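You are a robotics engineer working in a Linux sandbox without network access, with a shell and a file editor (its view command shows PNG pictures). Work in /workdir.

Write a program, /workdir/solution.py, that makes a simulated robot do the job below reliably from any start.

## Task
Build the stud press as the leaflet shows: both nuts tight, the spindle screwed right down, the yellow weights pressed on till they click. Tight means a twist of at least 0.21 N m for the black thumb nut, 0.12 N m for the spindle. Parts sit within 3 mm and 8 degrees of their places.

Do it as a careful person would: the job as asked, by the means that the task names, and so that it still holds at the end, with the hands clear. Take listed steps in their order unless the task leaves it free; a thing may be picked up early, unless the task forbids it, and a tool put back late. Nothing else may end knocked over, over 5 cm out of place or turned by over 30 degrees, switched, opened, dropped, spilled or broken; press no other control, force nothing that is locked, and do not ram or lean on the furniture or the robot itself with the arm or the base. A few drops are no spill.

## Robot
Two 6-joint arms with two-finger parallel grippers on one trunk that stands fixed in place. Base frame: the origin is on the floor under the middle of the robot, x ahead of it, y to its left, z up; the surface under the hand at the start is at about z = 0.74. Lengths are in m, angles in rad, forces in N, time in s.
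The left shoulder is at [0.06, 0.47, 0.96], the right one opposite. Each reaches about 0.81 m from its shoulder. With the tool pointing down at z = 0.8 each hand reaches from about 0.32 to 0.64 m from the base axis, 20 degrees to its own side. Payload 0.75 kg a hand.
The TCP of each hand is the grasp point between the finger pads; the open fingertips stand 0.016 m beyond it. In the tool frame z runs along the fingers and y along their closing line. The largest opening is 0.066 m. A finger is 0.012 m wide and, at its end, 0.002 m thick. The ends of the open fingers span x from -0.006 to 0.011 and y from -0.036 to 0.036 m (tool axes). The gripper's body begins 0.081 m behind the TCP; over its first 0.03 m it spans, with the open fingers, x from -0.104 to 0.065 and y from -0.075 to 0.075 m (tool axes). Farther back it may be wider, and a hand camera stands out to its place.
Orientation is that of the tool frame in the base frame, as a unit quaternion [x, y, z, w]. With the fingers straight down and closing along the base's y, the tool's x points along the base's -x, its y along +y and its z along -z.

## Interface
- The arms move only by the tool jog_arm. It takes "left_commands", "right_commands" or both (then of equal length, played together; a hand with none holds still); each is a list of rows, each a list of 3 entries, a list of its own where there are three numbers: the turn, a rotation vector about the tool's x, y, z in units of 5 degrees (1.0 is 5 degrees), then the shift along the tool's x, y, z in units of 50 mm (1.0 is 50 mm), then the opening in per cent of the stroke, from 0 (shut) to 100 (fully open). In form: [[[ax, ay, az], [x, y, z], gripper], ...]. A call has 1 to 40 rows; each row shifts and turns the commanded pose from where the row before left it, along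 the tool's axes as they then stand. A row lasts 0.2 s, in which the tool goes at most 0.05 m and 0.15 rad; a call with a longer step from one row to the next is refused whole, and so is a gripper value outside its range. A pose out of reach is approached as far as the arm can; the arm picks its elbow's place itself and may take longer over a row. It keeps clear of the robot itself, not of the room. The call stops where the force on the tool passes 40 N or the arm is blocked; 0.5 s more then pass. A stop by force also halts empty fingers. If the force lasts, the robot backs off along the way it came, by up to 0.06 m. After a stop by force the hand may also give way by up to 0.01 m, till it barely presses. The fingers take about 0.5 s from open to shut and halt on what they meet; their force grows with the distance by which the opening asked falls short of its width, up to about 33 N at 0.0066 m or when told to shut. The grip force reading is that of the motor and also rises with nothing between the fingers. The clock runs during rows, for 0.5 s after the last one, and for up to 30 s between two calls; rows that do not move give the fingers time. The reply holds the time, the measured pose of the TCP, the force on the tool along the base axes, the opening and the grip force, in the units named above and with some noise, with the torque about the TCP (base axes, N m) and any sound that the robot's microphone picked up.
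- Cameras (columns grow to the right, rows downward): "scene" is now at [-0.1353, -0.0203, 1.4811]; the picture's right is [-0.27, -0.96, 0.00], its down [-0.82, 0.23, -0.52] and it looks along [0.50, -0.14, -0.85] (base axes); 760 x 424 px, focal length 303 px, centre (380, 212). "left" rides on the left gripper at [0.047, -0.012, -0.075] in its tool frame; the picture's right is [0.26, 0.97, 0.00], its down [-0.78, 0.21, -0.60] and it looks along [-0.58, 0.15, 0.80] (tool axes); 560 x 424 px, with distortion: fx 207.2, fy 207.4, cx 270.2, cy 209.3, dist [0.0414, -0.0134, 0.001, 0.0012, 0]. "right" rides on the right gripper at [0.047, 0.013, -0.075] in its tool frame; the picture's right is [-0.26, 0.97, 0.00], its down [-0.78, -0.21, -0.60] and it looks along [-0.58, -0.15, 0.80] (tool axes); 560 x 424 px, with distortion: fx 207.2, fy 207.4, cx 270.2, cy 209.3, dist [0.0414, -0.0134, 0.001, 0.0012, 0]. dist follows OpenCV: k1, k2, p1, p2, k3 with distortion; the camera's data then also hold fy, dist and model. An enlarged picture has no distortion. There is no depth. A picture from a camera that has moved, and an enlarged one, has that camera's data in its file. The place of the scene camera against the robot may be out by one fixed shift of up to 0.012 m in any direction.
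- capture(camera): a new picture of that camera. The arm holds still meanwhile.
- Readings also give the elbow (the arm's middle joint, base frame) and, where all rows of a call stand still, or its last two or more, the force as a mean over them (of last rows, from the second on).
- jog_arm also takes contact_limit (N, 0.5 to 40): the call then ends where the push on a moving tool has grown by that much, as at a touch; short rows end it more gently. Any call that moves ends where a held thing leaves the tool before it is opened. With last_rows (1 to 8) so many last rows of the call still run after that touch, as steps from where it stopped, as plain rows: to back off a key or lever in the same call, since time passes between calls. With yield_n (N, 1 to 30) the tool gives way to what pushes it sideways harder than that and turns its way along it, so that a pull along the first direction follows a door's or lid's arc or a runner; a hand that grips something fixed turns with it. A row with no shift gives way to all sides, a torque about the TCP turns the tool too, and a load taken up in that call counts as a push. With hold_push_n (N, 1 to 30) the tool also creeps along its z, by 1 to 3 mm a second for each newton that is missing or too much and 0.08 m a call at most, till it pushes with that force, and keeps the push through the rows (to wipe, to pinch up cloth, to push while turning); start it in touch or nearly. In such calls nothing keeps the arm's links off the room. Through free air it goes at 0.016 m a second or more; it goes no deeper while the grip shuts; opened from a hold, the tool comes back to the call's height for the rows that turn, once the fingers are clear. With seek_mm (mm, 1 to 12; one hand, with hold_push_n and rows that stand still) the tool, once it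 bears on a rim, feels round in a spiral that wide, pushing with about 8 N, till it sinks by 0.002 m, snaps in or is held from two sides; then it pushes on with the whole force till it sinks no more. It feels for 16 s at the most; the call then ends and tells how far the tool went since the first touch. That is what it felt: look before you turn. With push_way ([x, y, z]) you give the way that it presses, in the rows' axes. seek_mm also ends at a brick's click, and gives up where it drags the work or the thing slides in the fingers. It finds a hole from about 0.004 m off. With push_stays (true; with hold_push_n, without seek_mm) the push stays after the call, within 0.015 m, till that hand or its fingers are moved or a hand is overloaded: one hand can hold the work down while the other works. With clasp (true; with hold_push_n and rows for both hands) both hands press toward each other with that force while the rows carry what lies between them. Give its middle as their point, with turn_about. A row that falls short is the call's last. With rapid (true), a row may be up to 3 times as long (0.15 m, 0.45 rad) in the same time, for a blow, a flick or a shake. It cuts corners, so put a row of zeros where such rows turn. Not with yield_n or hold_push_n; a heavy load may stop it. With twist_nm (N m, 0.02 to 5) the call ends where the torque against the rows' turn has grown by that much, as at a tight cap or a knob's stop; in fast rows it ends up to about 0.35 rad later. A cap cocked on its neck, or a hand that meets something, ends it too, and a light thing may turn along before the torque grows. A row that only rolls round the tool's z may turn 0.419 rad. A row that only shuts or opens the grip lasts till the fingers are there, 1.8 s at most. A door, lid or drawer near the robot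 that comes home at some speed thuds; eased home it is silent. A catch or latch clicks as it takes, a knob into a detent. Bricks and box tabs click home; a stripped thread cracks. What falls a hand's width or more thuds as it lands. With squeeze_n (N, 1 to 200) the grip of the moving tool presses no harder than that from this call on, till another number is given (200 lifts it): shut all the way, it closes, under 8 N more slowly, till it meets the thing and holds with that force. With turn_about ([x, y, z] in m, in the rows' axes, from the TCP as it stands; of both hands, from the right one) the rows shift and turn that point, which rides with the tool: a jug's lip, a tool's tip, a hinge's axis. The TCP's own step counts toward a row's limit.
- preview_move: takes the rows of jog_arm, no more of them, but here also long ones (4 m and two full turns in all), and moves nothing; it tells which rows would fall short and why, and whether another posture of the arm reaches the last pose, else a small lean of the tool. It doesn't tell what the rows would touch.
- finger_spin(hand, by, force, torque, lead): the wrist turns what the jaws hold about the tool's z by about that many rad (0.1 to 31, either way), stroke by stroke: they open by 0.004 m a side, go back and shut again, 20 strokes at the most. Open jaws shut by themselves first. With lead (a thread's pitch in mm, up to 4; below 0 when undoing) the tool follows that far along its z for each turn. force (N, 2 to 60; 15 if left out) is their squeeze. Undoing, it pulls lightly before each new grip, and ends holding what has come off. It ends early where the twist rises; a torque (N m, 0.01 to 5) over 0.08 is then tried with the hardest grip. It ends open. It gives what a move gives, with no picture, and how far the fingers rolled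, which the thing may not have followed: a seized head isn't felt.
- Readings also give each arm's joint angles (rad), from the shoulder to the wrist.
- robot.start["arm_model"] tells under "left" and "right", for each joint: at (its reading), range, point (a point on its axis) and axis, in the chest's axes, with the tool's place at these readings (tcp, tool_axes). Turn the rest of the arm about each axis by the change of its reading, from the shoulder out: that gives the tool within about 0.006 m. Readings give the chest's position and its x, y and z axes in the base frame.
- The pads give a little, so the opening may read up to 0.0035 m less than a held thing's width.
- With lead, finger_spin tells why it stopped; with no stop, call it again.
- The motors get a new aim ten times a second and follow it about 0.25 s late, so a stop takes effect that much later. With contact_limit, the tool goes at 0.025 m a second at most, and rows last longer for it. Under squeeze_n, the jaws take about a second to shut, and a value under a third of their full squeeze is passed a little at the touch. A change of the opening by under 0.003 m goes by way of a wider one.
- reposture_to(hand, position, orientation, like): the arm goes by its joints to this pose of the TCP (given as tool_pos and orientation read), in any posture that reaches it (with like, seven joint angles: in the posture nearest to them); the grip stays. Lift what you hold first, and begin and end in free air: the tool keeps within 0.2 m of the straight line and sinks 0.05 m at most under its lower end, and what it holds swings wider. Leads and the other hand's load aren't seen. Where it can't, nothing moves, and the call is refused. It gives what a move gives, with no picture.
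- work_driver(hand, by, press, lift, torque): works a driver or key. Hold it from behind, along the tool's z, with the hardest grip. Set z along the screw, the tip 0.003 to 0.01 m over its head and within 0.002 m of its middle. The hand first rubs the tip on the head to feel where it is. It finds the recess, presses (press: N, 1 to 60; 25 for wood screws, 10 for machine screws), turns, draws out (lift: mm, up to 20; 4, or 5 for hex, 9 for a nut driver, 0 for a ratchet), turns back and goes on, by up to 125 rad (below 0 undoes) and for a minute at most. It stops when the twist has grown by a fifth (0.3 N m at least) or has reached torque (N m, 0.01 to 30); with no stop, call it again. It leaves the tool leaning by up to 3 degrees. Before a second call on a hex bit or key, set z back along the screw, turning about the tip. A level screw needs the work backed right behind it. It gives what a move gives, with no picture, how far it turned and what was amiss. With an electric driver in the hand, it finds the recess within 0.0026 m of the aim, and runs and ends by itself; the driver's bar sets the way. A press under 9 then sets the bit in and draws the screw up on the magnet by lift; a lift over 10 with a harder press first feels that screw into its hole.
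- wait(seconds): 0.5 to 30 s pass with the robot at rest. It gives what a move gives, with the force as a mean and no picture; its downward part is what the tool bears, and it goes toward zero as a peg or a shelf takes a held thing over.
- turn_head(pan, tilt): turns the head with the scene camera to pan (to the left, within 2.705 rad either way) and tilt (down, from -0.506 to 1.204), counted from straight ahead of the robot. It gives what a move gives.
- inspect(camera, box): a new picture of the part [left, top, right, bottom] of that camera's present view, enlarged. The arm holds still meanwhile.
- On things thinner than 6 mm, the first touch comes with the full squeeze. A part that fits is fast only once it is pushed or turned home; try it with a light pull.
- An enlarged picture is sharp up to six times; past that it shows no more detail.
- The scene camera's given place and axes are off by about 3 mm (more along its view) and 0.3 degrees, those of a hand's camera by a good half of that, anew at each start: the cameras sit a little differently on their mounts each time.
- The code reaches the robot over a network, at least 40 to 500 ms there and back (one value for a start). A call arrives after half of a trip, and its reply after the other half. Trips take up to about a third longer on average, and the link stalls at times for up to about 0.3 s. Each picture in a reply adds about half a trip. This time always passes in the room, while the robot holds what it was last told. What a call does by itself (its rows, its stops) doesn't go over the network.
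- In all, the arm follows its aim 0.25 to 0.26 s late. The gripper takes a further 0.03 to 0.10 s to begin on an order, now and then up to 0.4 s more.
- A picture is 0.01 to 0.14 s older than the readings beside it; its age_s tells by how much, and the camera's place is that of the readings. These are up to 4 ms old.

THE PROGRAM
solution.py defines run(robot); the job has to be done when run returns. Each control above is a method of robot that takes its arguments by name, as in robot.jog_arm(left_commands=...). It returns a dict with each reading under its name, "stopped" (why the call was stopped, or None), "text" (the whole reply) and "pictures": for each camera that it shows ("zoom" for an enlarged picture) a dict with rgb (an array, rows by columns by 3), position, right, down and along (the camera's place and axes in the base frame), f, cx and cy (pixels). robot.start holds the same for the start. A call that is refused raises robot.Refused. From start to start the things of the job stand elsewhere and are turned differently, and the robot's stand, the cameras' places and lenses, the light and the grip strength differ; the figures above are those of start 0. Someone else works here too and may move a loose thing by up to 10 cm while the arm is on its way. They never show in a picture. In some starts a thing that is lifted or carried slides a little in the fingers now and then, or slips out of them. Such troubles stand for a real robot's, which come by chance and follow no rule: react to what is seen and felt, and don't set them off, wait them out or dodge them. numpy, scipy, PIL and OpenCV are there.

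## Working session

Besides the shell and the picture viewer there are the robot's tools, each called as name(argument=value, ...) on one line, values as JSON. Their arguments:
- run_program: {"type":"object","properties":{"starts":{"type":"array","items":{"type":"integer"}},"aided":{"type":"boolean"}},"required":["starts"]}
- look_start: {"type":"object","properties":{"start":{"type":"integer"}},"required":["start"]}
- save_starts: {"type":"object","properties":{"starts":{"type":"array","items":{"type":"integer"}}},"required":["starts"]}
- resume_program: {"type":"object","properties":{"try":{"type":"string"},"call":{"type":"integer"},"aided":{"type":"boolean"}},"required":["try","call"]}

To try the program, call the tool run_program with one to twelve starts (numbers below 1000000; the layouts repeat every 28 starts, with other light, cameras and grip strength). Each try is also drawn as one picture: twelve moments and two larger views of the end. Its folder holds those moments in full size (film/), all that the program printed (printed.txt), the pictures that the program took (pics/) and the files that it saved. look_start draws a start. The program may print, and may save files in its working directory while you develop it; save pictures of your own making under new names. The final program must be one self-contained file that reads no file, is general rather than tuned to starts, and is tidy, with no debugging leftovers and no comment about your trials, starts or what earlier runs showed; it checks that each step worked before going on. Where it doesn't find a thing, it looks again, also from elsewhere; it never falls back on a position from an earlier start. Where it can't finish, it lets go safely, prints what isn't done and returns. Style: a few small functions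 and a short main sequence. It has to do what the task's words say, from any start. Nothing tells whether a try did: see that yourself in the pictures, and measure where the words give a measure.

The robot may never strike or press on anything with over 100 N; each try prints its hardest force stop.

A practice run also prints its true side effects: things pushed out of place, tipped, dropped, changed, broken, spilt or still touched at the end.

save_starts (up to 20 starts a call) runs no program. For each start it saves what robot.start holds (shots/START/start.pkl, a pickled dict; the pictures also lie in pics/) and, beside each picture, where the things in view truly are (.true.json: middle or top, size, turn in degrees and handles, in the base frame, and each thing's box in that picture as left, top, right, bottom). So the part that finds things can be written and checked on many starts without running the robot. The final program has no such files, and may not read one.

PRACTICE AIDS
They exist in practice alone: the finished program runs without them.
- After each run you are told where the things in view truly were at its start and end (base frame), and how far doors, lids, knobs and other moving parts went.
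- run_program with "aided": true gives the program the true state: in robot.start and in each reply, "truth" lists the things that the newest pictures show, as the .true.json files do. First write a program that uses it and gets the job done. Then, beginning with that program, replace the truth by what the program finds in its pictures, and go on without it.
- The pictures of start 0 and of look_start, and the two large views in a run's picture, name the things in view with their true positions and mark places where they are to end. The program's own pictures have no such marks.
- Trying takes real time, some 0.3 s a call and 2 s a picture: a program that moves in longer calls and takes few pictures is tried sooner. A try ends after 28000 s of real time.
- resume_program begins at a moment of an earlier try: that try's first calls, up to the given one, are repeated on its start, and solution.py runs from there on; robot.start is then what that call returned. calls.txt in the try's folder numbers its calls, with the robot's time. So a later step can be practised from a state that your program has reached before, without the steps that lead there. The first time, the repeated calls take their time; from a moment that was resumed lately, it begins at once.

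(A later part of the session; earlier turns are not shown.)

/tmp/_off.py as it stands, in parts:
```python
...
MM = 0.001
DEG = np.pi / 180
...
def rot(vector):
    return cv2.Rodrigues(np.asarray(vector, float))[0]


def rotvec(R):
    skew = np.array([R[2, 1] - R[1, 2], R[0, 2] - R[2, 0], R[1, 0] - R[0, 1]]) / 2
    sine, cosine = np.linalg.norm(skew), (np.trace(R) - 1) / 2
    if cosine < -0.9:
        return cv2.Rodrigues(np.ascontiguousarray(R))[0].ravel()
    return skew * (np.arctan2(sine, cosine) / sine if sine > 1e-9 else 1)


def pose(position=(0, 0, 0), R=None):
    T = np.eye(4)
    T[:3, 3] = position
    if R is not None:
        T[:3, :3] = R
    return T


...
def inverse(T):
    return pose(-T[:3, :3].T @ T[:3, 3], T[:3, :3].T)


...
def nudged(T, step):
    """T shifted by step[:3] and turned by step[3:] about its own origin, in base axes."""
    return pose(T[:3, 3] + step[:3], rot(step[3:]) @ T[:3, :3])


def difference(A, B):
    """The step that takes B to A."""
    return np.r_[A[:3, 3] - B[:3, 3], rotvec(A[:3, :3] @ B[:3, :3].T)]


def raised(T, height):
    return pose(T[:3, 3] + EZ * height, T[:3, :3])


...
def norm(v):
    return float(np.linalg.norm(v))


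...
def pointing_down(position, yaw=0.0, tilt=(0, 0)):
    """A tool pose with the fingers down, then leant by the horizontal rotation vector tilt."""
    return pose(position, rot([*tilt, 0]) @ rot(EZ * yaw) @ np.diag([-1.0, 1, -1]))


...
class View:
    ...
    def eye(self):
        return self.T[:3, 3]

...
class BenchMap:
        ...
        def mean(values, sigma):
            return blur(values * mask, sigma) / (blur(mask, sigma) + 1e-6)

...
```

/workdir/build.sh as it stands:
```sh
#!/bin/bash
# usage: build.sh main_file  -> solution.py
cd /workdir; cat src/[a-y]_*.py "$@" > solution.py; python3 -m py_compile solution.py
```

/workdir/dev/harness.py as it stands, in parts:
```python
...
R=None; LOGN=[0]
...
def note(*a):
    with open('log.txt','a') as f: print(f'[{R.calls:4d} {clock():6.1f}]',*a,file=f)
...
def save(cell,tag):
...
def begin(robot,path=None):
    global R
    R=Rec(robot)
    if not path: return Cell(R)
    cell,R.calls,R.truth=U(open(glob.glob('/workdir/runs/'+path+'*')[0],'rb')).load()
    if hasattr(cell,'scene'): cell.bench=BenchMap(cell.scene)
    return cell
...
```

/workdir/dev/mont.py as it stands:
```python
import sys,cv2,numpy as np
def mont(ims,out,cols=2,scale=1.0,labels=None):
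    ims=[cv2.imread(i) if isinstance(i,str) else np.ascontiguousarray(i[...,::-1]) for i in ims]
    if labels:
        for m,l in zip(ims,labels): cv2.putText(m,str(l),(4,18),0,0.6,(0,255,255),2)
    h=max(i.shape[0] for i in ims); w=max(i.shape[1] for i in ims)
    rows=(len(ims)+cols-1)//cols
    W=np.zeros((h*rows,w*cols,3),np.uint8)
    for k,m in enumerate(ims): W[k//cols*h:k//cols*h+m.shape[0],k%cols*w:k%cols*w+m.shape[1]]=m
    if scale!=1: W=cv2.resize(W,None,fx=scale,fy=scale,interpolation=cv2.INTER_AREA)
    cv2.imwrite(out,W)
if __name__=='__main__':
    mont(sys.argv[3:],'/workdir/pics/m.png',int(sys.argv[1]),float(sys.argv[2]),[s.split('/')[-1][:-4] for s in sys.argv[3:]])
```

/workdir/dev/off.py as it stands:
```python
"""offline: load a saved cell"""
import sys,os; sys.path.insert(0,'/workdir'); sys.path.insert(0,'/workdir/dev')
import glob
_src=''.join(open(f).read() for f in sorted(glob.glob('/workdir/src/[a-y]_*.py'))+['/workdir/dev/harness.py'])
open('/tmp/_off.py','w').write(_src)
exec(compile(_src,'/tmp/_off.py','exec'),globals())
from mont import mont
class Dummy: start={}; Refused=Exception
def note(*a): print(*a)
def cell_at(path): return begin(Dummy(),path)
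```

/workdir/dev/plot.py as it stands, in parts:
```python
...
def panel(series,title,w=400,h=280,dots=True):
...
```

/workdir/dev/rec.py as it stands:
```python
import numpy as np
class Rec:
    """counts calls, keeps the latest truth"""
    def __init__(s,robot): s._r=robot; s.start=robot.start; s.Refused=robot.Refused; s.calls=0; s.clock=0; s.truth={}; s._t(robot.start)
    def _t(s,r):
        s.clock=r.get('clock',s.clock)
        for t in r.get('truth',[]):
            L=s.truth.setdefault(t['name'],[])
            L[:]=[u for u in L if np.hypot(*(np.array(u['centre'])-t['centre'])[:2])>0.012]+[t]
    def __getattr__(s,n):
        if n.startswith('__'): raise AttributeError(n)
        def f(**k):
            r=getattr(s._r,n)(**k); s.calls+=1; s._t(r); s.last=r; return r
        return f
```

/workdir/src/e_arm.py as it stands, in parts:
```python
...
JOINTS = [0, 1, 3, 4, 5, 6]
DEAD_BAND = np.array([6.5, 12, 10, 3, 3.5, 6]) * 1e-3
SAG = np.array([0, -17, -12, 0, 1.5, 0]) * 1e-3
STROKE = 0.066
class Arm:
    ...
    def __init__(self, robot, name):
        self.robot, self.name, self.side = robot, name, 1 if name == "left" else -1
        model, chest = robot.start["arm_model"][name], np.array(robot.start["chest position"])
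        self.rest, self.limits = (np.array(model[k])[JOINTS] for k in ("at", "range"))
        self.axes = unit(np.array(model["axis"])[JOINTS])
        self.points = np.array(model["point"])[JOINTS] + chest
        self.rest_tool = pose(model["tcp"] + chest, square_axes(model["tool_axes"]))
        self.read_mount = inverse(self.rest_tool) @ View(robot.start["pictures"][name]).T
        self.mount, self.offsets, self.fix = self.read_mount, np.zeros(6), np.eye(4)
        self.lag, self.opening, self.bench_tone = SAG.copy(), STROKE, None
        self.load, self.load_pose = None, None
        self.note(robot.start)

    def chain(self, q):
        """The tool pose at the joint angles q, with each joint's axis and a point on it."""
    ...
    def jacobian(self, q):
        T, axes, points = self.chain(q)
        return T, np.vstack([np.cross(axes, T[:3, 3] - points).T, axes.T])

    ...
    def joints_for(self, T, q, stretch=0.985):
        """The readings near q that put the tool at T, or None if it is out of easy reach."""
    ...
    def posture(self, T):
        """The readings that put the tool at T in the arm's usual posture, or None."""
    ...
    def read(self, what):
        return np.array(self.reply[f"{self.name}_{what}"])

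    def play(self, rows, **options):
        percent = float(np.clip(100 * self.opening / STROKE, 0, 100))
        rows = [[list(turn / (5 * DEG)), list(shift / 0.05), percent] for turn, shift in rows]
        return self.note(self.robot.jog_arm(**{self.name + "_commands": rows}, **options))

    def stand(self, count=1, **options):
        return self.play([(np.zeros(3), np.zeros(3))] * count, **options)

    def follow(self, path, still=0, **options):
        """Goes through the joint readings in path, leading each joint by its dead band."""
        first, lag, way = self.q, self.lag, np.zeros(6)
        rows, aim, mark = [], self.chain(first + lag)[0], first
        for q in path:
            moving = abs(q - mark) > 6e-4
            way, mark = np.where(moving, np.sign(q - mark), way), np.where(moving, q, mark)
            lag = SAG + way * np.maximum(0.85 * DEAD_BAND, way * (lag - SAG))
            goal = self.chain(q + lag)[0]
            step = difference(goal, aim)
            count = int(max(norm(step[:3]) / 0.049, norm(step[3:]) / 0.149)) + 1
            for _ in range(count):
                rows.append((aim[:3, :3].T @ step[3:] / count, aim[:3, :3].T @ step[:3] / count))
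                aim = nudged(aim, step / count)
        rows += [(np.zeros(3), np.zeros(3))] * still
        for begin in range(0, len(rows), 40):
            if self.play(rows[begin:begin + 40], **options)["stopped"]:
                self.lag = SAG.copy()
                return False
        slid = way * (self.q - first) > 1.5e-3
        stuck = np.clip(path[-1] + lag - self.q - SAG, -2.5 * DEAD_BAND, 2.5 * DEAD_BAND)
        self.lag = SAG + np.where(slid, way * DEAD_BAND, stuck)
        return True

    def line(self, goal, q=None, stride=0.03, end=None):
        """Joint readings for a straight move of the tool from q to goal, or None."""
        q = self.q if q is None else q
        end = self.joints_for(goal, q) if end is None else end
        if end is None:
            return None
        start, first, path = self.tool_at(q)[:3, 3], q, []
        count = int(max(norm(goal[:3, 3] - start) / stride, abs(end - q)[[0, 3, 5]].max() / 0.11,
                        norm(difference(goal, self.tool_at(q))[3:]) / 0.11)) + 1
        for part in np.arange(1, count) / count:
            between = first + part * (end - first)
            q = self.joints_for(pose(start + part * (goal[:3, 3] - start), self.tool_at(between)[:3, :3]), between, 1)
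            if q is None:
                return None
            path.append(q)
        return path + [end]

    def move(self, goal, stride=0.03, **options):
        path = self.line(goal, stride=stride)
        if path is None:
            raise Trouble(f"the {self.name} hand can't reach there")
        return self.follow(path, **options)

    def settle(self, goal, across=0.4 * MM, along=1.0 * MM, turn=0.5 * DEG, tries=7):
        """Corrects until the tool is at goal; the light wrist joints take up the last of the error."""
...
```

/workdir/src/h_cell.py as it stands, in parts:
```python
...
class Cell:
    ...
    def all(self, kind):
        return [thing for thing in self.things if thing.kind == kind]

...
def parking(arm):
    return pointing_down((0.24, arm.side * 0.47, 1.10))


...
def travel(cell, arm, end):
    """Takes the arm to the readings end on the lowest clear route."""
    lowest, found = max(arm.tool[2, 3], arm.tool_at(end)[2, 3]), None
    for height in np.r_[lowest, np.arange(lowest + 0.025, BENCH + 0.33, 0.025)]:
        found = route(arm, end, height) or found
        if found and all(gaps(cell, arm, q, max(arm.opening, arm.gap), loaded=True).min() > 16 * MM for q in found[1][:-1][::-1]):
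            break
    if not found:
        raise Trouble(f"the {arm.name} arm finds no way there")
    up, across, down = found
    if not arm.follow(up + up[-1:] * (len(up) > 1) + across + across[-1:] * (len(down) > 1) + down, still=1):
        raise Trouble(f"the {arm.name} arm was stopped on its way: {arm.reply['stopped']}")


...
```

```bash
cd /workdir && sed -n '/STEP washer/,$p' runs/021_start13/log.txt | cut -c1-200; grep -c seek runs/021_start13/log.txt; python3 dev/mont.py 2 0.65 $(ls runs/021_start13/v*.jpg | tail -6)
```

```text
[ 405  608.7] STEP washer right 0.0
[ 409  627.2] measure washer [ 298.22 -225.96  753.  ] lean 0.0 d [0.47 0.25 0.  ] [0. 0. 0.] q 0.52 c 0.50/0.50
[ 412  630.0] measure washer [ 298.38 -225.94  753.  ] lean 0.0 d [0.16 0.02 0.  ] [0. 0. 0.] q 0.55 c 0.50/0.50
[ 417  634.5] measure washer [ 299.64 -224.03  752.96] lean 1.7 d [ 1.26  1.9  -0.04] [ 1.27 -1.18  0.  ] q 0.63 c 0.50/0.50
[ 421  641.4] load washer [365.02 -20.63 900.45] lean 0.7 d [-0.25  0.    0.27] [-0.22 -0.81 -0.01] q 0.49 
[ 422  641.4] base bed [311.57  -3.67 740.  ] lean 0.0 d [-0.02  1.02  0.  ] [ 0.    0.   -0.26] q 0.41 c 0.00/0.00
[ 428  649.0]   over 19.0 False [ 0.61  0.38 25.06] [ 0.02 -0.12 -0.28] F [-3.8 -5.7 -1.6] T [40. 40. 30.] gap 21.2 
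[ 429  651.2]   down [ 3.22  4.3  16.78] [ 1.14 -0.91 -0.02] F [ 1.9  2.4 11.1] T [-90.  70.  20.] gap 21.2 
[ 430  653.0]   down [ 3.02  3.9  16.09] [ 1.14 -0.86 -0.05] F [ 6.6  8.5 11.6] T [-20. -10.  10.] gap 20.8 
[ 431  670.0]   seek [1.38 1.07 9.22] [-0.83  0.71  0.  ] F [-3.9 -6.6  9. ] T [ 80. -10.  20.] gap 11.3 
[ 431  670.0] right joints allow a turn about the tool's z of: [1.571, -4.538] | the right tool went since the first touch: [-0.0012, -0.0023, -0.0066]
[ 432  671.4]   seat [1.45 1.2  9.26] [ 0.73 -0.7   0.05] F [ 0.1 -1.   9.1] T [-150.  210.  -10.] gap 10.8 
[ 432  671.4] right joints allow a turn about the tool's z of: [1.571, -4.538]
[ 437  674.7] measure washer [367.69 -16.87 872.73] lean 0.3 d [-0.2   0.68 -2.27] [-0.29 -0.04  0.  ] q 0.21 c 0.06/0.06
4
```

View /workdir/pics/m.png

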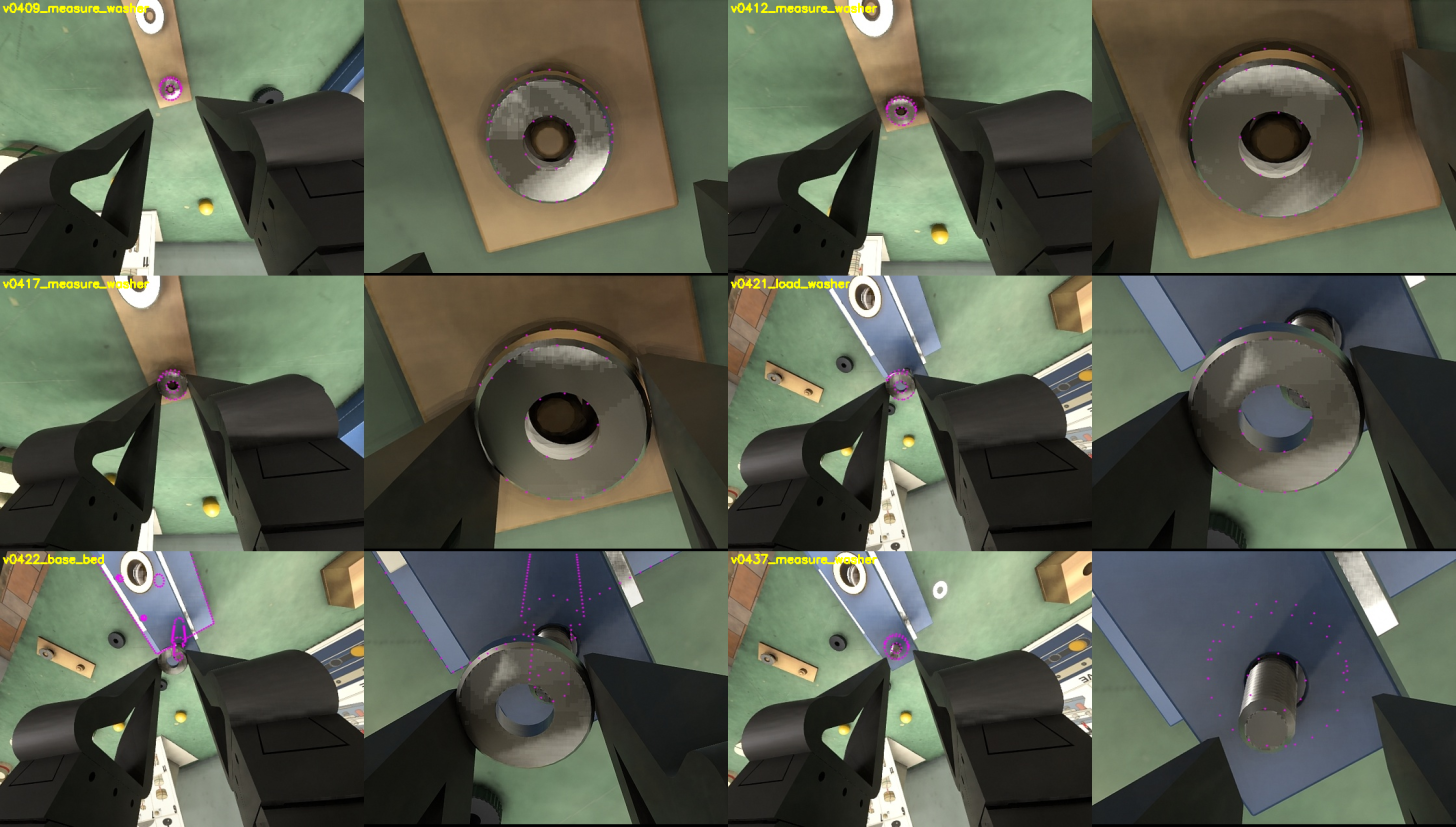

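```bash
cd /workdir && cat > dev/x11.py <<'E'
def run(robot):
    cell=begin(robot); rng=np.random.default_rng(1); D={a.name:[] for a in cell.arms}
    for a in cell.arms: a.move(parking(a),stride=0.045)
    for a in cell.arms: a.move(pointing_down((0.48,a.side*0.16,0.96),0.6*a.side),stride=0.045,still=2)
    cmd={a.name:np.eye(4) for a in cell.arms}
    for k in range(170):
        size=rng.choice([0,0.5,1,2,4,8])*MM; kw={}; n=int(rng.choice([1,1,3])); still=int(rng.choice([0,3]))
        for a in cell.arms:
            sh=rng.normal(size=3)*size-cmd[a.name][:3,3]*(0.3 if size>1.5*MM else 0); tu=rng.normal(size=3)*size*1.5-rotvec(cmd[a.name][:3,:3])*(0.3 if size>1.5*MM else 0)
            rows=[(tu/n,sh/n)]*n+[(np.zeros(3),np.zeros(3))]*still
            for t,s in rows: cmd[a.name]=cmd[a.name]@pose(s,rot(t))
            kw[a.name+'_commands']=[[list(t/(5*DEG)),list(s/0.05),100] for t,s in rows]
        r=R.jog_arm(**kw)
        for a in cell.arms:
            a.note(r); D[a.name].append(dict(q=a.q,cmd=cmd[a.name],F=a.read('force'),T=a.read('torque'),Fm=r.get(a.name+'_mean force'),n=n,still=still,size=size,clock=r['clock']))
    save(cell,'sys'); pickle.dump(D,open('sys.pkl','wb'))
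E
./build.sh dev/harness.py dev/x11.py
```

```text
(no output)
```

run_program(starts=[13,2,5])

```text
start 13: the program ran to its end; ended at 251 s after 174 calls; force stops 0; side effects: none; picture: runs/022_start13/film.png
truly, at the start (base frame, m): press bed middle [0.397, 0.015, 0.817], turned 113.0 degrees; black anvil die middle [0.487, 0.193, 0.783], turned -90.0 degrees; white fence bar middle [0.273, 0.095, 0.748], turned 98.0 degrees; ram plate middle [0.312, 0.439, 0.746], turned -6.0 degrees; steel punch die middle [0.43, 0.234, 0.751], turned -88.0 degrees; blue cross bar middle [0.35, 0.286, 0.748], turned -89.0 degrees; red rubber spring middle [0.401, -0.257, 0.762], turned -158.0 degrees; brass guide bush middle [0.321, -0.296, 0.748], turned -115.0 degrees; thick washer middle [0.251, -0.238, 0.755], turned -77.0 degrees; red rubber spring middle [0.425, -0.197, 0.762], turned 113.0 degrees; brass guide bush middle [0.515, -0.233, 0.748], turned 81.0 degrees; thick washer middle [0.305, -0.225, 0.755], turned -77.0 degrees; black thumb nut middle [0.323, -0.12, 0.747], turned -137.0 degrees; black thumb nut middle [0.444, -0.13, 0.747], turned 48.0 degrees; spindle middle [0.487, 0.333, 0.787], turned 0.0 degrees; yellow fly weight middle [0.463, -0.319, 0.753], turned -62.0 degrees
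truly, at the end (base frame, m): press bed middle [0.397, 0.015, 0.817], turned 113.0 degrees; black anvil die middle [0.487, 0.193, 0.783], turned -90.0 degrees; white fence bar middle [0.273, 0.095, 0.748], turned 98.0 degrees; ram plate middle [0.312, 0.439, 0.746], turned -6.0 degrees; steel punch die middle [0.43, 0.234, 0.751], turned -88.0 degrees; blue cross bar middle [0.35, 0.286, 0.748], turned -89.0 degrees; red rubber spring middle [0.401, -0.257, 0.762], turned -158.0 degrees; brass guide bush middle [0.321, -0.296, 0.748], turned -115.0 degrees; thick washer middle [0.251, -0.238, 0.755], turned -77.0 degrees; red rubber spring middle [0.425, -0.197, 0.762], turned 113.0 degrees; brass guide bush middle [0.515, -0.233, 0.748], turned 81.0 degrees; thick washer middle [0.305, -0.225, 0.755], turned -77.0 degrees; black thumb nut middle [0.323, -0.12, 0.747], turned -137.0 degrees; black thumb nut middle [0.444, -0.13, 0.747], turned 48.0 degrees; spindle middle [0.487, 0.333, 0.787], turned 0.0 degrees; yellow fly weight middle [0.463, -0.319, 0.753], turned -62.0 degrees

start 2: the program ran to its end; ended at 262 s after 174 calls; force stops 0; side effects: none; picture: runs/022_start2/film.png
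truly, at the start (base frame, m): press bed middle [0.462, -0.124, 0.817], turned -79.0 degrees; black anvil die middle [0.529, 0.1, 0.783], turned -89.0 degrees; white fence bar middle [0.303, -0.077, 0.748], turned 151.0 degrees; ram plate middle [0.314, 0.188, 0.746], turned -99.0 degrees; steel punch die middle [0.455, 0.051, 0.765], turned 58.0 degrees; blue cross bar middle [0.384, 0.114, 0.748], turned -95.0 degrees; red rubber spring middle [0.303, -0.215, 0.762], turned 68.0 degrees; brass guide bush middle [0.587, -0.144, 0.748], turned 51.0 degrees; thick washer middle [0.325, -0.456, 0.755], turned -72.0 degrees; red rubber spring middle [0.406, -0.332, 0.762], turned 147.0 degrees; brass guide bush middle [0.288, -0.157, 0.748], turned 67.0 degrees; thick washer middle [0.379, -0.438, 0.755], turned -72.0 degrees; black thumb nut middle [0.305, -0.296, 0.747], turned -158.0 degrees; black thumb nut middle [0.435, -0.274, 0.747], turned 3.0 degrees; spindle middle [0.476, 0.314, 0.751], turned 27.0 degrees; yellow fly weight middle [0.458, -0.466, 0.753], turned -145.0 degrees
truly, at the end (base frame, m): press bed middle [0.462, -0.124, 0.817], turned -79.0 degrees; black anvil die middle [0.529, 0.1, 0.783], turned -89.0 degrees; white fence bar middle [0.303, -0.077, 0.748], turned 151.0 degrees; ram plate middle [0.314, 0.188, 0.746], turned -99.0 degrees; steel punch die middle [0.455, 0.051, 0.765], turned 58.0 degrees; blue cross bar middle [0.384, 0.114, 0.748], turned -95.0 degrees; red rubber spring middle [0.303, -0.215, 0.762], turned 68.0 degrees; brass guide bush middle [0.587, -0.144, 0.748], turned 51.0 degrees; thick washer middle [0.325, -0.456, 0.755], turned -72.0 degrees; red rubber spring middle [0.406, -0.332, 0.762], turned 147.0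 degrees; brass guide bush middle [0.288, -0.157, 0.748], turned 67.0 degrees; thick washer middle [0.379, -0.438, 0.755], turned -72.0 degrees; black thumb nut middle [0.305, -0.296, 0.747], turned -158.0 degrees; black thumb nut middle [0.435, -0.274, 0.747], turned 3.0 degrees; spindle middle [0.476, 0.314, 0.751], turned 27.0 degrees; yellow fly weight middle [0.458, -0.466, 0.753], turned -145.0 degrees

start 5: the program ran to its end; ended at 242 s after 174 calls; force stops 0; side effects: none; picture: runs/022_start5/film.png
truly, at the start (base frame, m): press bed middle [0.338, -0.121, 0.817], turned -106.0 degrees; black anvil die middle [0.424, 0.052, 0.783], turned -107.0 degrees; white fence bar middle [0.416, -0.312, 0.748], turned 46.0 degrees; ram plate middle [0.24, 0.199, 0.746], turned -48.0 degrees; steel punch die middle [0.475, 0.016, 0.751], turned -123.0 degrees; blue cross bar middle [0.46, -0.132, 0.748], turned -93.0 degrees; red rubber spring middle [0.392, -0.385, 0.762], turned -152.0 degrees; brass guide bush middle [0.51, -0.313, 0.748], turned 132.0 degrees; thick washer middle [0.255, -0.444, 0.755], turned -95.0 degrees; red rubber spring middle [0.59, -0.217, 0.762], turned -139.0 degrees; brass guide bush middle [0.308, -0.383, 0.748], turned -161.0 degrees; thick washer middle [0.31, -0.449, 0.755], turned -95.0 degrees; black thumb nut middle [0.24, -0.254, 0.747], turned -162.0 degrees; black thumb nut middle [0.315, -0.282, 0.747], turned 32.0 degrees; spindle middle [0.443, 0.244, 0.781], turned -86.0 degrees; yellow fly weight middle [0.388, -0.521, 0.753], turned -106.0 degrees
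truly, at the end (base frame, m): press bed middle [0.338, -0.121, 0.817], turned -106.0 degrees; black anvil die middle [0.424, 0.052, 0.783], turned -107.0 degrees; white fence bar middle [0.416, -0.312, 0.748], turned 46.0 degrees; ram plate middle [0.24, 0.199, 0.746], turned -48.0 degrees; steel punch die middle [0.475, 0.016, 0.751], turned -123.0 degrees; blue cross bar middle [0.46, -0.132, 0.748], turned -93.0 degrees; red rubber spring middle [0.392, -0.385, 0.762], turned -152.0 degrees; brass guide bush middle [0.51, -0.313, 0.748], turned 132.0 degrees; thick washer middle [0.255, -0.444, 0.755], turned -95.0 degrees; red rubber spring middle [0.59, -0.217, 0.762], turned -139.0 degrees; brass guide bush middle [0.308, -0.383, 0.748], turned -161.0 degrees; thick washer middle [0.31, -0.449, 0.755], turned -95.0 degrees; black thumb nut middle [0.24, -0.254, 0.747], turned -162.0 degrees; black thumb nut middle [0.315, -0.282, 0.747], turned 32.0 degrees; spindle middle [0.443, 0.244, 0.781], turned -86.0 degrees; yellow fly weight middle [0.388, -0.521, 0.753], turned -106.0 degrees
```

```bash
cd /workdir && cat dev/plot.py; cat > /tmp/t.py <<'E'
from off import *
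import plot
ims=[]
def data(s,name):
    cell=cell_at(f'022_start{s}/state_'); D=pickle.load(open(f'runs/022_start{s}/sys.pkl','rb'))[name]
    a=[x for x in cell.arms if x.name==name][0]
    q=np.array([d['q'] for d in D]); 
    # unknown first command pose: start from the mean
    Ts=[a.chain(d['q'])[0]@inverse(d['cmd']) for d in D]
    T0=nudged(Ts[0],np.mean([difference(T,Ts[0]) for T in Ts],0))
    c=np.array([a.joints_for(T0@d['cmd'],d['q'],1.1) for d in D])
    tau=np.array([a.jacobian(d['q'])[1].T@np.r_[d['F'] if d['Fm'] is None else d['Fm'],d['T']] for d in D])
    return a,D,q,c,tau
if __name__=='__main__':
  for s in (13,2,5):
    for name in ('left','right'):
        a,D,q,c,tau=data(s,name); lag=(c-q)*1e3
        out=[]
        for j in range(6):
            A=np.c_[tau[:,j],np.ones(len(q))]; k=np.linalg.lstsq(A,lag[:,j],rcond=None)[0]; r=lag[:,j]-A@k
            out.append('%5.1f k%6.1f r%4.1f dr%4.1f'%(lag[:,j].std(),k[0],r.std(),np.diff(r).std()/1.41))
        print(s,name,' | '.join(out))
E
./py /tmp/t.py 2>&1 | tail; cp /tmp/t.py dev/sysid.py
```

```text
import numpy as np,cv2
def panel(series,title,w=400,h=280,dots=True):
    im=np.full((h,w,3),255,np.uint8)
    X=np.hstack([s[0] for s in series]);Y=np.hstack([s[1] for s in series])
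    x0,x1,y0,y1=X.min(),X.max()+1e-9,Y.min(),Y.max()+1e-9
    f=lambda x,y:(int(45+(x-x0)/(x1-x0)*(w-55)),int(h-20-(y-y0)/(y1-y0)*(h-45)))
    if y0<0<y1: cv2.line(im,f(x0,0),f(x1,0),(200,200,200))
    cols=[(200,0,0),(0,0,200),(0,150,0),(0,150,200),(150,0,150),(0,0,0)]
    for k,(x,y) in enumerate(series):
        P=[f(a,b) for a,b in zip(x,y)]
        if dots!='only': cv2.polylines(im,[np.array(P)],False,cols[k%6],1,cv2.LINE_AA)
        if dots:
            for p in P: cv2.circle(im,p,2,cols[k%6],-1)
    for t,p in ((title,(60,14)),('%.3g'%y1,(0,28)),('%.3g'%y0,(0,h-20)),('%.3g'%x0,(45,h-4)),('%.3g'%x1,(w-45,h-4))): cv2.putText(im,t,p,0,0.42,(0,0,0),1,cv2.LINE_AA)
    return im
13 left   4.7 k  -8.5 r 4.4 dr 3.0 |  11.2 k  10.8 r 9.8 dr 6.2 |   9.0 k  -4.5 r 7.0 dr 5.7 |   2.9 k  -6.3 r 2.8 dr 2.0 |   5.5 k  -0.3 r 5.5 dr 4.5 |   4.5 k -91.7 r 3.2 dr 2.7
13 right   4.1 k  -7.0 r 3.8 dr 2.6 |  11.7 k  13.1 r 9.3 dr 6.4 |   9.2 k  -5.1 r 6.0 dr 4.1 |   2.8 k  -4.0 r 2.8 dr 1.9 |   4.8 k   0.5 r 4.7 dr 3.4 |   4.7 k -72.1 r 3.6 dr 2.8
2 left   4.9 k  -9.4 r 4.4 dr 2.9 |  11.3 k  10.3 r10.3 dr 6.4 |  10.3 k  -5.5 r 8.2 dr 5.0 |   3.1 k  -2.7 r 3.0 dr 2.1 |   6.2 k   0.6 r 6.2 dr 4.2 |   4.4 k -70.4 r 3.6 dr 2.9
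2 right   4.5 k  -6.5 r 4.3 dr 3.0 |  11.5 k  11.5 r 9.9 dr 6.6 |  10.1 k  -4.5 r 8.3 dr 5.2 |   2.8 k  -6.4 r 2.7 dr 2.1 |   5.9 k   0.1 r 5.9 dr 3.9 |   4.5 k -86.2 r 3.2 dr 2.8
5 left   4.1 k  -6.4 r 3.9 dr 2.8 |  11.6 k  11.3 r 9.8 dr 6.0 |  10.4 k  -5.9 r 6.8 dr 4.4 |   2.8 k  -5.8 r 2.8 dr 2.1 |   5.5 k   1.0 r 5.4 dr 3.6 |   4.7 k -82.2 r 3.4 dr 2.9
5 right   3.8 k  -5.5 r 3.7 dr 2.5 |  10.9 k  11.4 r 9.4 dr 6.2 |   8.0 k  -4.6 r 5.6 dr 3.9 |   2.5 k  -5.3 r 2.4 dr 1.8 |   4.5 k   0.3 r 4.5 dr 3.4 |   4.4 k -80.9 r 3.0 dr 2.5
```

```bash
cd /workdir && cat > /tmp/t.py <<'E'
from sysid import *
ims=[]
for s,name in ((13,'right'),(2,'left')):
    a,D,q,c,tau=data(s,name); lag=(c-q)*1e3; dq=np.diff(q,axis=0)*1e3
    W=np.array([np.r_[d['F'] if d['Fm'] is None else d['Fm'],d['T'],1] for d in D])
    print([round((lag[:,j]-W@np.linalg.lstsq(W,lag[:,j],rcond=None)[0]).std(),1) for j in range(6)])
    for j in range(3):
        ims.append(plot.panel([(dq[:,j].clip(-20,20),lag[1:,j])],f'{s} joint {j}: lag vs dq',dots='only',w=480,h=260))
    if s==13:
        for j in range(3): ims.append(plot.panel([(np.arange(70),c[:70,j]*1e3),(np.arange(70),q[:70,j]*1e3)],f'cmd blue, q red {j}',w=480,h=260))
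mont([i[...,::-1] for i in ims],'pics/m.png',3)
E
./py /tmp/t.py 2>&1 | tail
```

```text
[np.float64(3.2), np.float64(3.8), np.float64(5.7), np.float64(2.6), np.float64(4.4), np.float64(3.6)]
[np.float64(3.8), np.float64(4.6), np.float64(7.9), np.float64(2.5), np.float64(5.7), np.float64(3.5)]
```

View /workdir/pics/m.png

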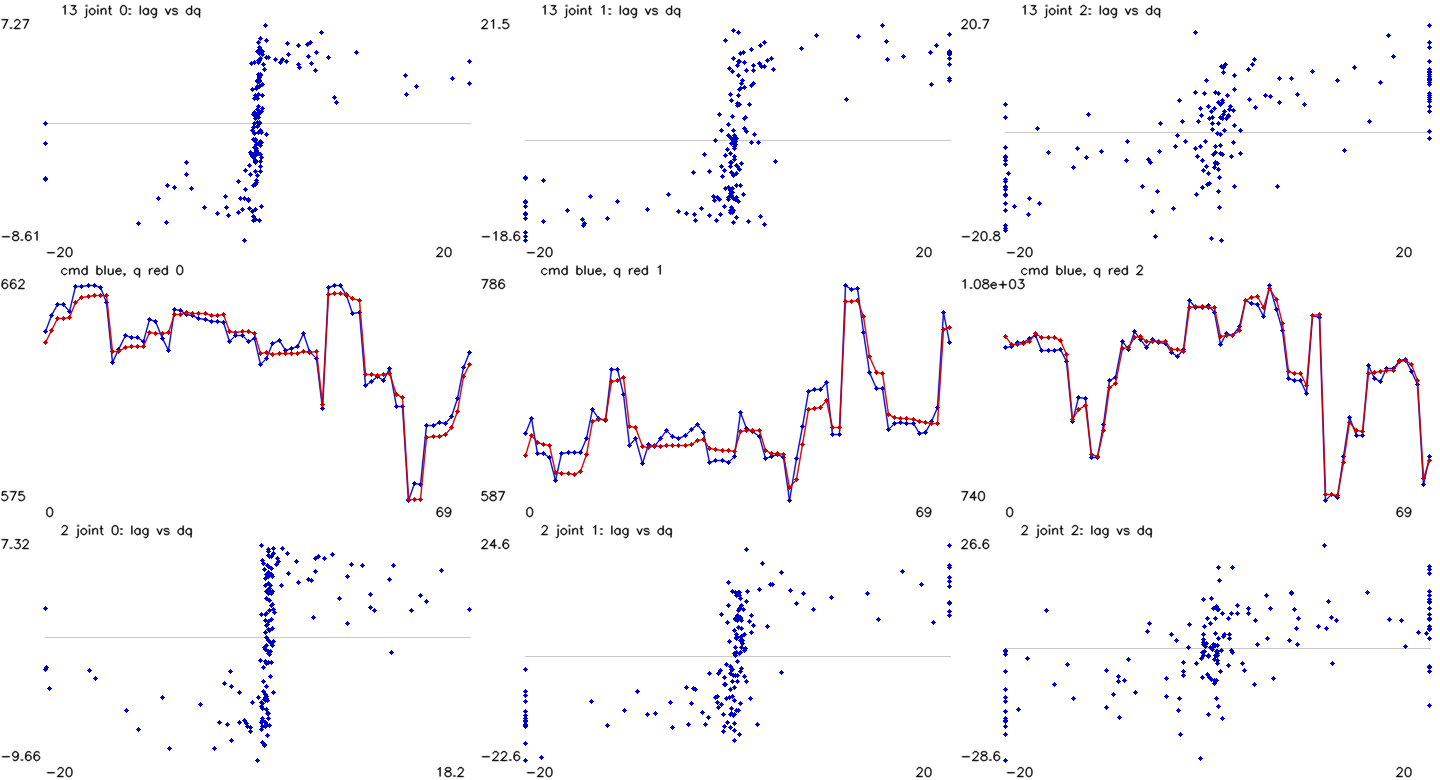

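```bash
cd /workdir && cat > /tmp/t.py <<'E'
from sysid import *
for s,name in ((13,'right'),(13,'left'),(2,'left'),(5,'right')):
    a,D,q,c,tau=data(s,name); q=q*1e3; c=c*1e3; dt=np.diff([d['clock'] for d in D])
    res=[]; ps=[]
    for j in range(6):
        def f(p):
            lag=c[1:,j]-q[:-1,j]-p[0]-p[3]*np.linspace(-1,1,len(dt))
            k=np.clip(lag,-p[1],p[1])
            return q[:-1,j]+lag-k+p[2]*k*dt-q[1:,j]
        r=least_squares(f,[0,DEAD_BAND[j]*1e3,0.02,0],loss='soft_l1'); res.append(r.fun); ps.append(r.x)
    res=np.array(res).T; print(s,name); print(np.array(ps).T); print('res',res.std(0))
    size=np.array([d['size'] for d in D])[1:]/MM; still=np.array([d['still'] for d in D])[1:]
    J=a.jacobian(q[0]/1e3)[1]
    for z in (0,0.5,1,2,4,8): print('  size',z,res[size==z].std(0),(res[size==z]@J.T).std(0))
    print('  autocorr',[round(np.corrcoef(res[1:,j],res[:-1,j])[0,1],2) for j in range(6)])
print(J)
E
./py /tmp/t.py 2>&1 | tail -60
```

```text
13 right
[[-0.42  1.32  0.69 -0.04 -0.26 -0.81]
 [ 5.5  15.84 11.58  3.73  3.07  6.59]
 [ 0.04  0.04  0.09  0.12  0.07  0.08]
 [-1.23 -0.42  2.86 -0.91 -2.39 -0.08]]
res [0.92 1.92 4.07 1.58 3.58 1.93]
  size 0 [0.38 0.87 2.11 0.89 2.26 1.31] [0.29 0.25 0.21 1.22 1.29 1.29]
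  size 0.5 [0.41 1.03 3.   0.75 3.31 1.47] [0.37 0.27 0.52 1.37 1.65 1.38]
  size 1 [0.68 0.95 2.8  1.3  2.66 1.02] [0.46 0.42 0.7  1.38 2.12 0.79]
  size 2 [0.82 1.91 3.92 1.38 3.74 1.13] [0.45 0.41 0.98 2.01 2.1  1.21]
  size 4 [0.96 2.41 4.66 2.49 4.   2.7 ] [0.71 0.58 1.02 2.82 2.48 2.58]
  size 8 [1.53 2.98 6.02 1.99 4.46 2.81] [0.97 0.77 1.35 3.08 4.28 2.53]
  autocorr [np.float64(0.12), np.float64(0.17), np.float64(0.21), np.float64(-0.09), np.float64(0.21), np.float64(0.07)]
13 left
[[-0.45  1.07 -0.76 -0.14  0.83 -0.01]
 [ 6.49 15.68 12.15  3.44  7.13  6.46]
 [ 0.05  0.05  0.14  0.06  0.25  0.07]
 [-0.71  0.55 -0.03  1.07  0.37 -0.39]]
res [0.96 2.53 4.97 1.5  4.32 1.72]
  size 0 [0.49 0.73 1.73 0.57 2.66 1.04] [0.37 0.27 0.34 1.38 1.5  1.06]
  size 0.5 [0.76 1.35 3.72 1.25 3.33 1.51] [0.37 0.42 0.73 1.68 1.77 1.19]
  size 1 [0.86 0.88 2.48 1.58 2.94 1.69] [0.45 0.36 0.63 1.64 2.13 1.32]
  size 2 [0.91 3.59 6.43 1.48 5.26 1.69] [0.6  0.67 1.17 2.56 2.43 1.34]
  size 4 [1.08 1.77 3.84 1.56 4.24 1.65] [0.67 0.62 0.94 2.42 3.36 1.5 ]
  size 8 [1.22 3.89 7.34 1.88 5.6  2.19] [0.81 0.6  1.12 2.4  3.56 1.83]
  autocorr [np.float64(0.32), np.float64(0.17), np.float64(0.14), np.float64(0.1), np.float64(0.13), np.float64(0.04)]
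2 left
[[-0.59  0.79 -1.76  0.22  1.45  0.62]
 [ 6.4  15.43 11.42  4.26  4.8   6.08]
 [ 0.04  0.04  0.03  0.07  0.02  0.06]
 [-0.08 -1.72  4.2   0.06 -1.84  0.43]]
res [1.53 2.55 5.39 1.52 4.7  2.23]
  size 0 [0.85 0.54 3.27 0.64 2.99 0.99] [0.33 0.56 0.9  1.31 1.96 0.84]
  size 0.5 [0.88 1.62 3.19 1.   2.89 0.93] [0.41 0.43 0.65 1.33 1.73 1.13]
  size 1 [0.61 1.74 4.89 1.25 4.19 1.66] [0.59 0.48 1.   1.48 2.3  1.39]
  size 2 [1.51 3.33 5.65 1.57 4.65 2.34] [0.89 0.67 1.4  2.77 3.72 1.9 ]
  size 4 [1.97 2.65 5.7  2.06 4.79 3.08] [0.91 1.04 1.06 2.97 3.34 2.14]
  size 8 [2.27 3.41 7.16 1.82 6.74 2.82] [0.94 0.95 1.35 2.8  3.27 2.43]
  autocorr [np.float64(0.19), np.float64(0.23), np.float64(0.28), np.float64(0.11), np.float64(0.22), np.float64(0.07)]
5 right
[[ 0.11  1.64  0.35  0.08  0.12 -0.04]
 [ 4.9  15.45  9.78  2.92  4.46  6.15]
 [ 0.05  0.04  0.11  0.12  0.17  0.08]
 [-1.53  0.29  2.39 -0.55 -2.69 -0.59]]
res [0.86 1.49 3.75 1.59 3.3  1.71]
  size 0 [0.2  0.85 3.51 1.35 2.39 0.66] [0.43 0.22 1.   1.25 2.02 0.7 ]
  size 0.5 [0.44 0.64 1.78 0.68 2.18 1.15] [0.19 0.26 0.53 1.19 1.05 1.23]
  size 1 [0.55 0.83 2.74 1.29 2.17 1.24] [0.41 0.39 0.68 1.39 1.47 1.27]
  size 2 [0.64 0.85 3.98 1.79 3.99 1.68] [0.47 0.52 1.2  2.11 2.25 1.38]
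  size 4 [0.61 2.3  5.17 1.91 4.61 2.11] [0.61 0.48 1.01 1.71 2.87 2.05]
  size 8 [1.61 2.21 4.24 2.04 3.43 2.45] [0.69 0.63 0.75 2.28 2.2  2.4 ]
  autocorr [np.float64(0.17), np.float64(-0.05), np.float64(0.26), np.float64(0.04), np.float64(0.16), np.float64(0.15)]
[[-0.31 -0.01 -0.18 -0.12 -0.16 -0.  ]
 [ 0.42 -0.01 -0.13  0.16 -0.12 -0.  ]
 [ 0.   -0.52 -0.3   0.    0.    0.  ]
 [ 0.   -0.59 -0.59  0.8  -0.59 -0.02]
 [ 0.    0.81  0.81  0.59  0.81 -0.  ]
 [ 1.    0.    0.   -0.06  0.01 -1.  ]]
```

```bash
cd /workdir && python3 - <<'E'
def sub(f,a,b):
    s=open(f).read(); assert a in s,(f,a); open(f,'w').write(s.replace(a,b))
f='src/e_arm.py'
sub(f,'DEAD_BAND = np.array([6.5, 12, 10, 3, 3.5, 6]) * 1e-3','DEAD_BAND = np.array([5.7, 15.2, 10.5, 3.2, 3.8, 6]) * 1e-3')
sub(f,'''        self.lag, self.opening, self.bench_tone = SAG.copy(), STROKE, None
        self.load, self.load_pose = None, None
        self.note(robot.start)
''','''        self.sag, self.opening, self.bench_tone = SAG, STROKE, None
        self.load, self.load_pose = None, None
        self.note(robot.start)
        self.command, self.lost = self.q + SAG, np.ones(6, bool)
''')
s=open(f).read()
a=s.index('    def play(self'); b=s.index('    def line(self')
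s=s[:a]+'''    def play(self, rows, **options):
        """Runs rows (turn, shift); says whether they ran to their end."""
        percent = float(np.clip(100 * self.opening / STROKE, 0, 100))
        rows = [[list(turn / (5 * DEG)), list(shift / 0.05), percent] for turn, shift in rows]
        stopped = self.note(self.robot.jog_arm(**{self.name + "_commands": rows}, **options))["stopped"]
        if stopped or "hold_push_n" in options:
            self.command, self.lost = self.q + self.sag, np.ones(6, bool)
        return not stopped

    def stand(self, count=1, **options):
        return self.play([(np.zeros(3), np.zeros(3))] * count, **options)

    def follow(self, path, still=0, free=True, **options):
        """Goes through the joint readings in path, leading each joint by its dead band. Free moves teach the sag."""
        rows, aim, way, mark, turning = [], self.chain(self.command)[0], np.zeros(6), self.q, self.q
        for q in path:
            now = np.where(abs(q - mark) > 6e-4, np.sign(q - mark), way)
            way, mark, turning = now, np.where(abs(q - mark) > 6e-4, q, mark), np.where(now == way, turning, mark)
            self.command = q + self.sag + way * DEAD_BAND
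            step = difference(self.chain(self.command)[0], aim)
            count = int(max(norm(step[:3]) / 0.049, norm(step[3:]) / 0.149)) + 1
            for _ in range(count):
                rows.append((aim[:3, :3].T @ step[3:] / count, aim[:3, :3].T @ step[:3] / count))
                aim = nudged(aim, step / count)
        rows += [(np.zeros(3), np.zeros(3))] * still
        if not all(self.play(rows[begin:begin + 40], **options) for begin in range(0, len(rows), 40)):
            return False
        if free:
            lag, slid = self.command - self.sag - self.q, way * (self.q - turning) > 1.5e-3
            slid |= (way == 0) & (abs(self.q - turning) > 3e-3)
            miss = lag - np.where(slid, np.sign(self.q - turning) * DEAD_BAND, lag.clip(-DEAD_BAND, DEAD_BAND))
            self.sag = self.sag + miss * np.where(self.lost, 0, 0.4 if len(path) < 3 else 0.7)
            self.command, self.lost = self.command - miss * self.lost, self.lost & ~slid
        return True

'''+s[b:]
open(f,'w').write(s)
sub('src/h_cell.py','''up, across, down = found''','''up, across, down = found''')
E
cat > dev/x12.py <<'E'
def run(robot):
    cell=begin(robot); rng=np.random.default_rng(1); out=[]
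    for a in cell.arms: a.move(parking(a),stride=0.045)
    for a in cell.arms:
      for k in range(7):
        G=pointing_down((0.33+rng.uniform(0,0.05),a.side*rng.uniform(-0.02,0.15),0.93),rng.uniform(-1.5,1.5),rng.normal(size=2)*0.1)
        if a.posture(raised(G,0.04)) is None: continue
        a.move(raised(G,0.04)@pose(rng.normal(size=3)*[0.03,0.03,0]*0.3),stride=0.04); a.move(raised(G,0.012),stride=0.02,still=1); e=[difference(a.tool,raised(G,0.012))[:3]/MM]
        a.move(raised(G,0.003),stride=0.008); e.append(difference(a.tool,raised(G,0.003))[:3]/MM)
        n=R.calls; ok=a.settle(raised(G,0.002),0.5*MM,1*MM,0.8*DEG,7); n=R.calls-n; e.append(difference(a.tool,raised(G,0.002))[:3]/MM)
        for d in (1.5,4,6):
            a.move(raised(G,-d*MM),free=False); e.append(difference(a.tool,raised(G,-d*MM))[:3]/MM)
        note(a.name,n,ok,*e,a.sag*1e3); out.append(e)
      a.move(parking(a),stride=0.045)
    note('mean\n',np.mean(out,0).T,'\nrms\n',np.sqrt(np.mean(np.square(out),0)).T)
E
./build.sh dev/harness.py dev/x12.py
```

```text
(no output)
```

run_program(starts=[13,2])

```text
start 13: the program ran to its end; ended at 150 s after 110 calls; force stops 0; side effects: none; picture: runs/023_start13/film.png
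truly, at the start (base frame, m): press bed middle [0.397, 0.015, 0.817], turned 113.0 degrees; black anvil die middle [0.487, 0.193, 0.783], turned -90.0 degrees; white fence bar middle [0.273, 0.095, 0.748], turned 98.0 degrees; ram plate middle [0.312, 0.439, 0.746], turned -6.0 degrees; steel punch die middle [0.43, 0.234, 0.751], turned -88.0 degrees; blue cross bar middle [0.35, 0.286, 0.748], turned -89.0 degrees; red rubber spring middle [0.401, -0.257, 0.762], turned -158.0 degrees; brass guide bush middle [0.321, -0.296, 0.748], turned -115.0 degrees; thick washer middle [0.251, -0.238, 0.755], turned -77.0 degrees; red rubber spring middle [0.425, -0.197, 0.762], turned 113.0 degrees; brass guide bush middle [0.515, -0.233, 0.748], turned 81.0 degrees; thick washer middle [0.305, -0.225, 0.755], turned -77.0 degrees; black thumb nut middle [0.323, -0.12, 0.747], turned -137.0 degrees; black thumb nut middle [0.444, -0.13, 0.747], turned 48.0 degrees; spindle middle [0.487, 0.333, 0.787], turned 0.0 degrees; yellow fly weight middle [0.463, -0.319, 0.753], turned -62.0 degrees
truly, at the end (base frame, m): press bed middle [0.397, 0.015, 0.817], turned 113.0 degrees; black anvil die middle [0.487, 0.193, 0.783], turned -90.0 degrees; white fence bar middle [0.273, 0.095, 0.748], turned 98.0 degrees; ram plate middle [0.312, 0.439, 0.746], turned -6.0 degrees; steel punch die middle [0.43, 0.234, 0.751], turned -88.0 degrees; blue cross bar middle [0.35, 0.286, 0.748], turned -89.0 degrees; red rubber spring middle [0.401, -0.257, 0.762], turned -158.0 degrees; brass guide bush middle [0.321, -0.296, 0.748], turned -115.0 degrees; thick washer middle [0.251, -0.238, 0.755], turned -77.0 degrees; red rubber spring middle [0.425, -0.197, 0.762], turned 113.0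 degrees; brass guide bush middle [0.515, -0.233, 0.748], turned 81.0 degrees; thick washer middle [0.305, -0.225, 0.755], turned -77.0 degrees; black thumb nut middle [0.323, -0.12, 0.747], turned -137.0 degrees; black thumb nut middle [0.444, -0.13, 0.747], turned 48.0 degrees; spindle middle [0.487, 0.333, 0.787], turned 0.0 degrees; yellow fly weight middle [0.463, -0.319, 0.753], turned -62.0 degrees

start 2: the program ran to its end; ended at 161 s after 114 calls; force stops 0; side effects: none; picture: runs/023_start2/film.png
truly, at the start (base frame, m): press bed middle [0.462, -0.124, 0.817], turned -79.0 degrees; black anvil die middle [0.529, 0.1, 0.783], turned -89.0 degrees; white fence bar middle [0.303, -0.077, 0.748], turned 151.0 degrees; ram plate middle [0.314, 0.188, 0.746], turned -99.0 degrees; steel punch die middle [0.455, 0.051, 0.765], turned 58.0 degrees; blue cross bar middle [0.384, 0.114, 0.748], turned -95.0 degrees; red rubber spring middle [0.303, -0.215, 0.762], turned 68.0 degrees; brass guide bush middle [0.587, -0.144, 0.748], turned 51.0 degrees; thick washer middle [0.325, -0.456, 0.755], turned -72.0 degrees; red rubber spring middle [0.406, -0.332, 0.762], turned 147.0 degrees; brass guide bush middle [0.288, -0.157, 0.748], turned 67.0 degrees; thick washer middle [0.379, -0.438, 0.755], turned -72.0 degrees; black thumb nut middle [0.305, -0.296, 0.747], turned -158.0 degrees; black thumb nut middle [0.435, -0.274, 0.747], turned 3.0 degrees; spindle middle [0.476, 0.314, 0.751], turned 27.0 degrees; yellow fly weight middle [0.458, -0.466, 0.753], turned -145.0 degrees
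truly, at the end (base frame, m): press bed middle [0.462, -0.124, 0.817], turned -79.0 degrees; black anvil die middle [0.529, 0.1, 0.783], turned -89.0 degrees; white fence bar middle [0.303, -0.077, 0.748], turned 151.0 degrees; ram plate middle [0.314, 0.188, 0.746], turned -99.0 degrees; steel punch die middle [0.455, 0.051, 0.765], turned 58.0 degrees; blue cross bar middle [0.384, 0.114, 0.748], turned -95.0 degrees; red rubber spring middle [0.303, -0.215, 0.762], turned 68.0 degrees; brass guide bush middle [0.587, -0.144, 0.748], turned 51.0 degrees; thick washer middle [0.325, -0.456, 0.755], turned -72.0 degrees; red rubber spring middle [0.406, -0.332, 0.762], turned 147.0 degrees; brass guide bush middle [0.288, -0.157, 0.748], turned 67.0 degrees; thick washer middle [0.379, -0.438, 0.755], turned -72.0 degrees; black thumb nut middle [0.305, -0.296, 0.747], turned -158.0 degrees; black thumb nut middle [0.435, -0.274, 0.747], turned 3.0 degrees; spindle middle [0.476, 0.314, 0.751], turned 27.0 degrees; yellow fly weight middle [0.458, -0.466, 0.753], turned -145.0 degrees
```

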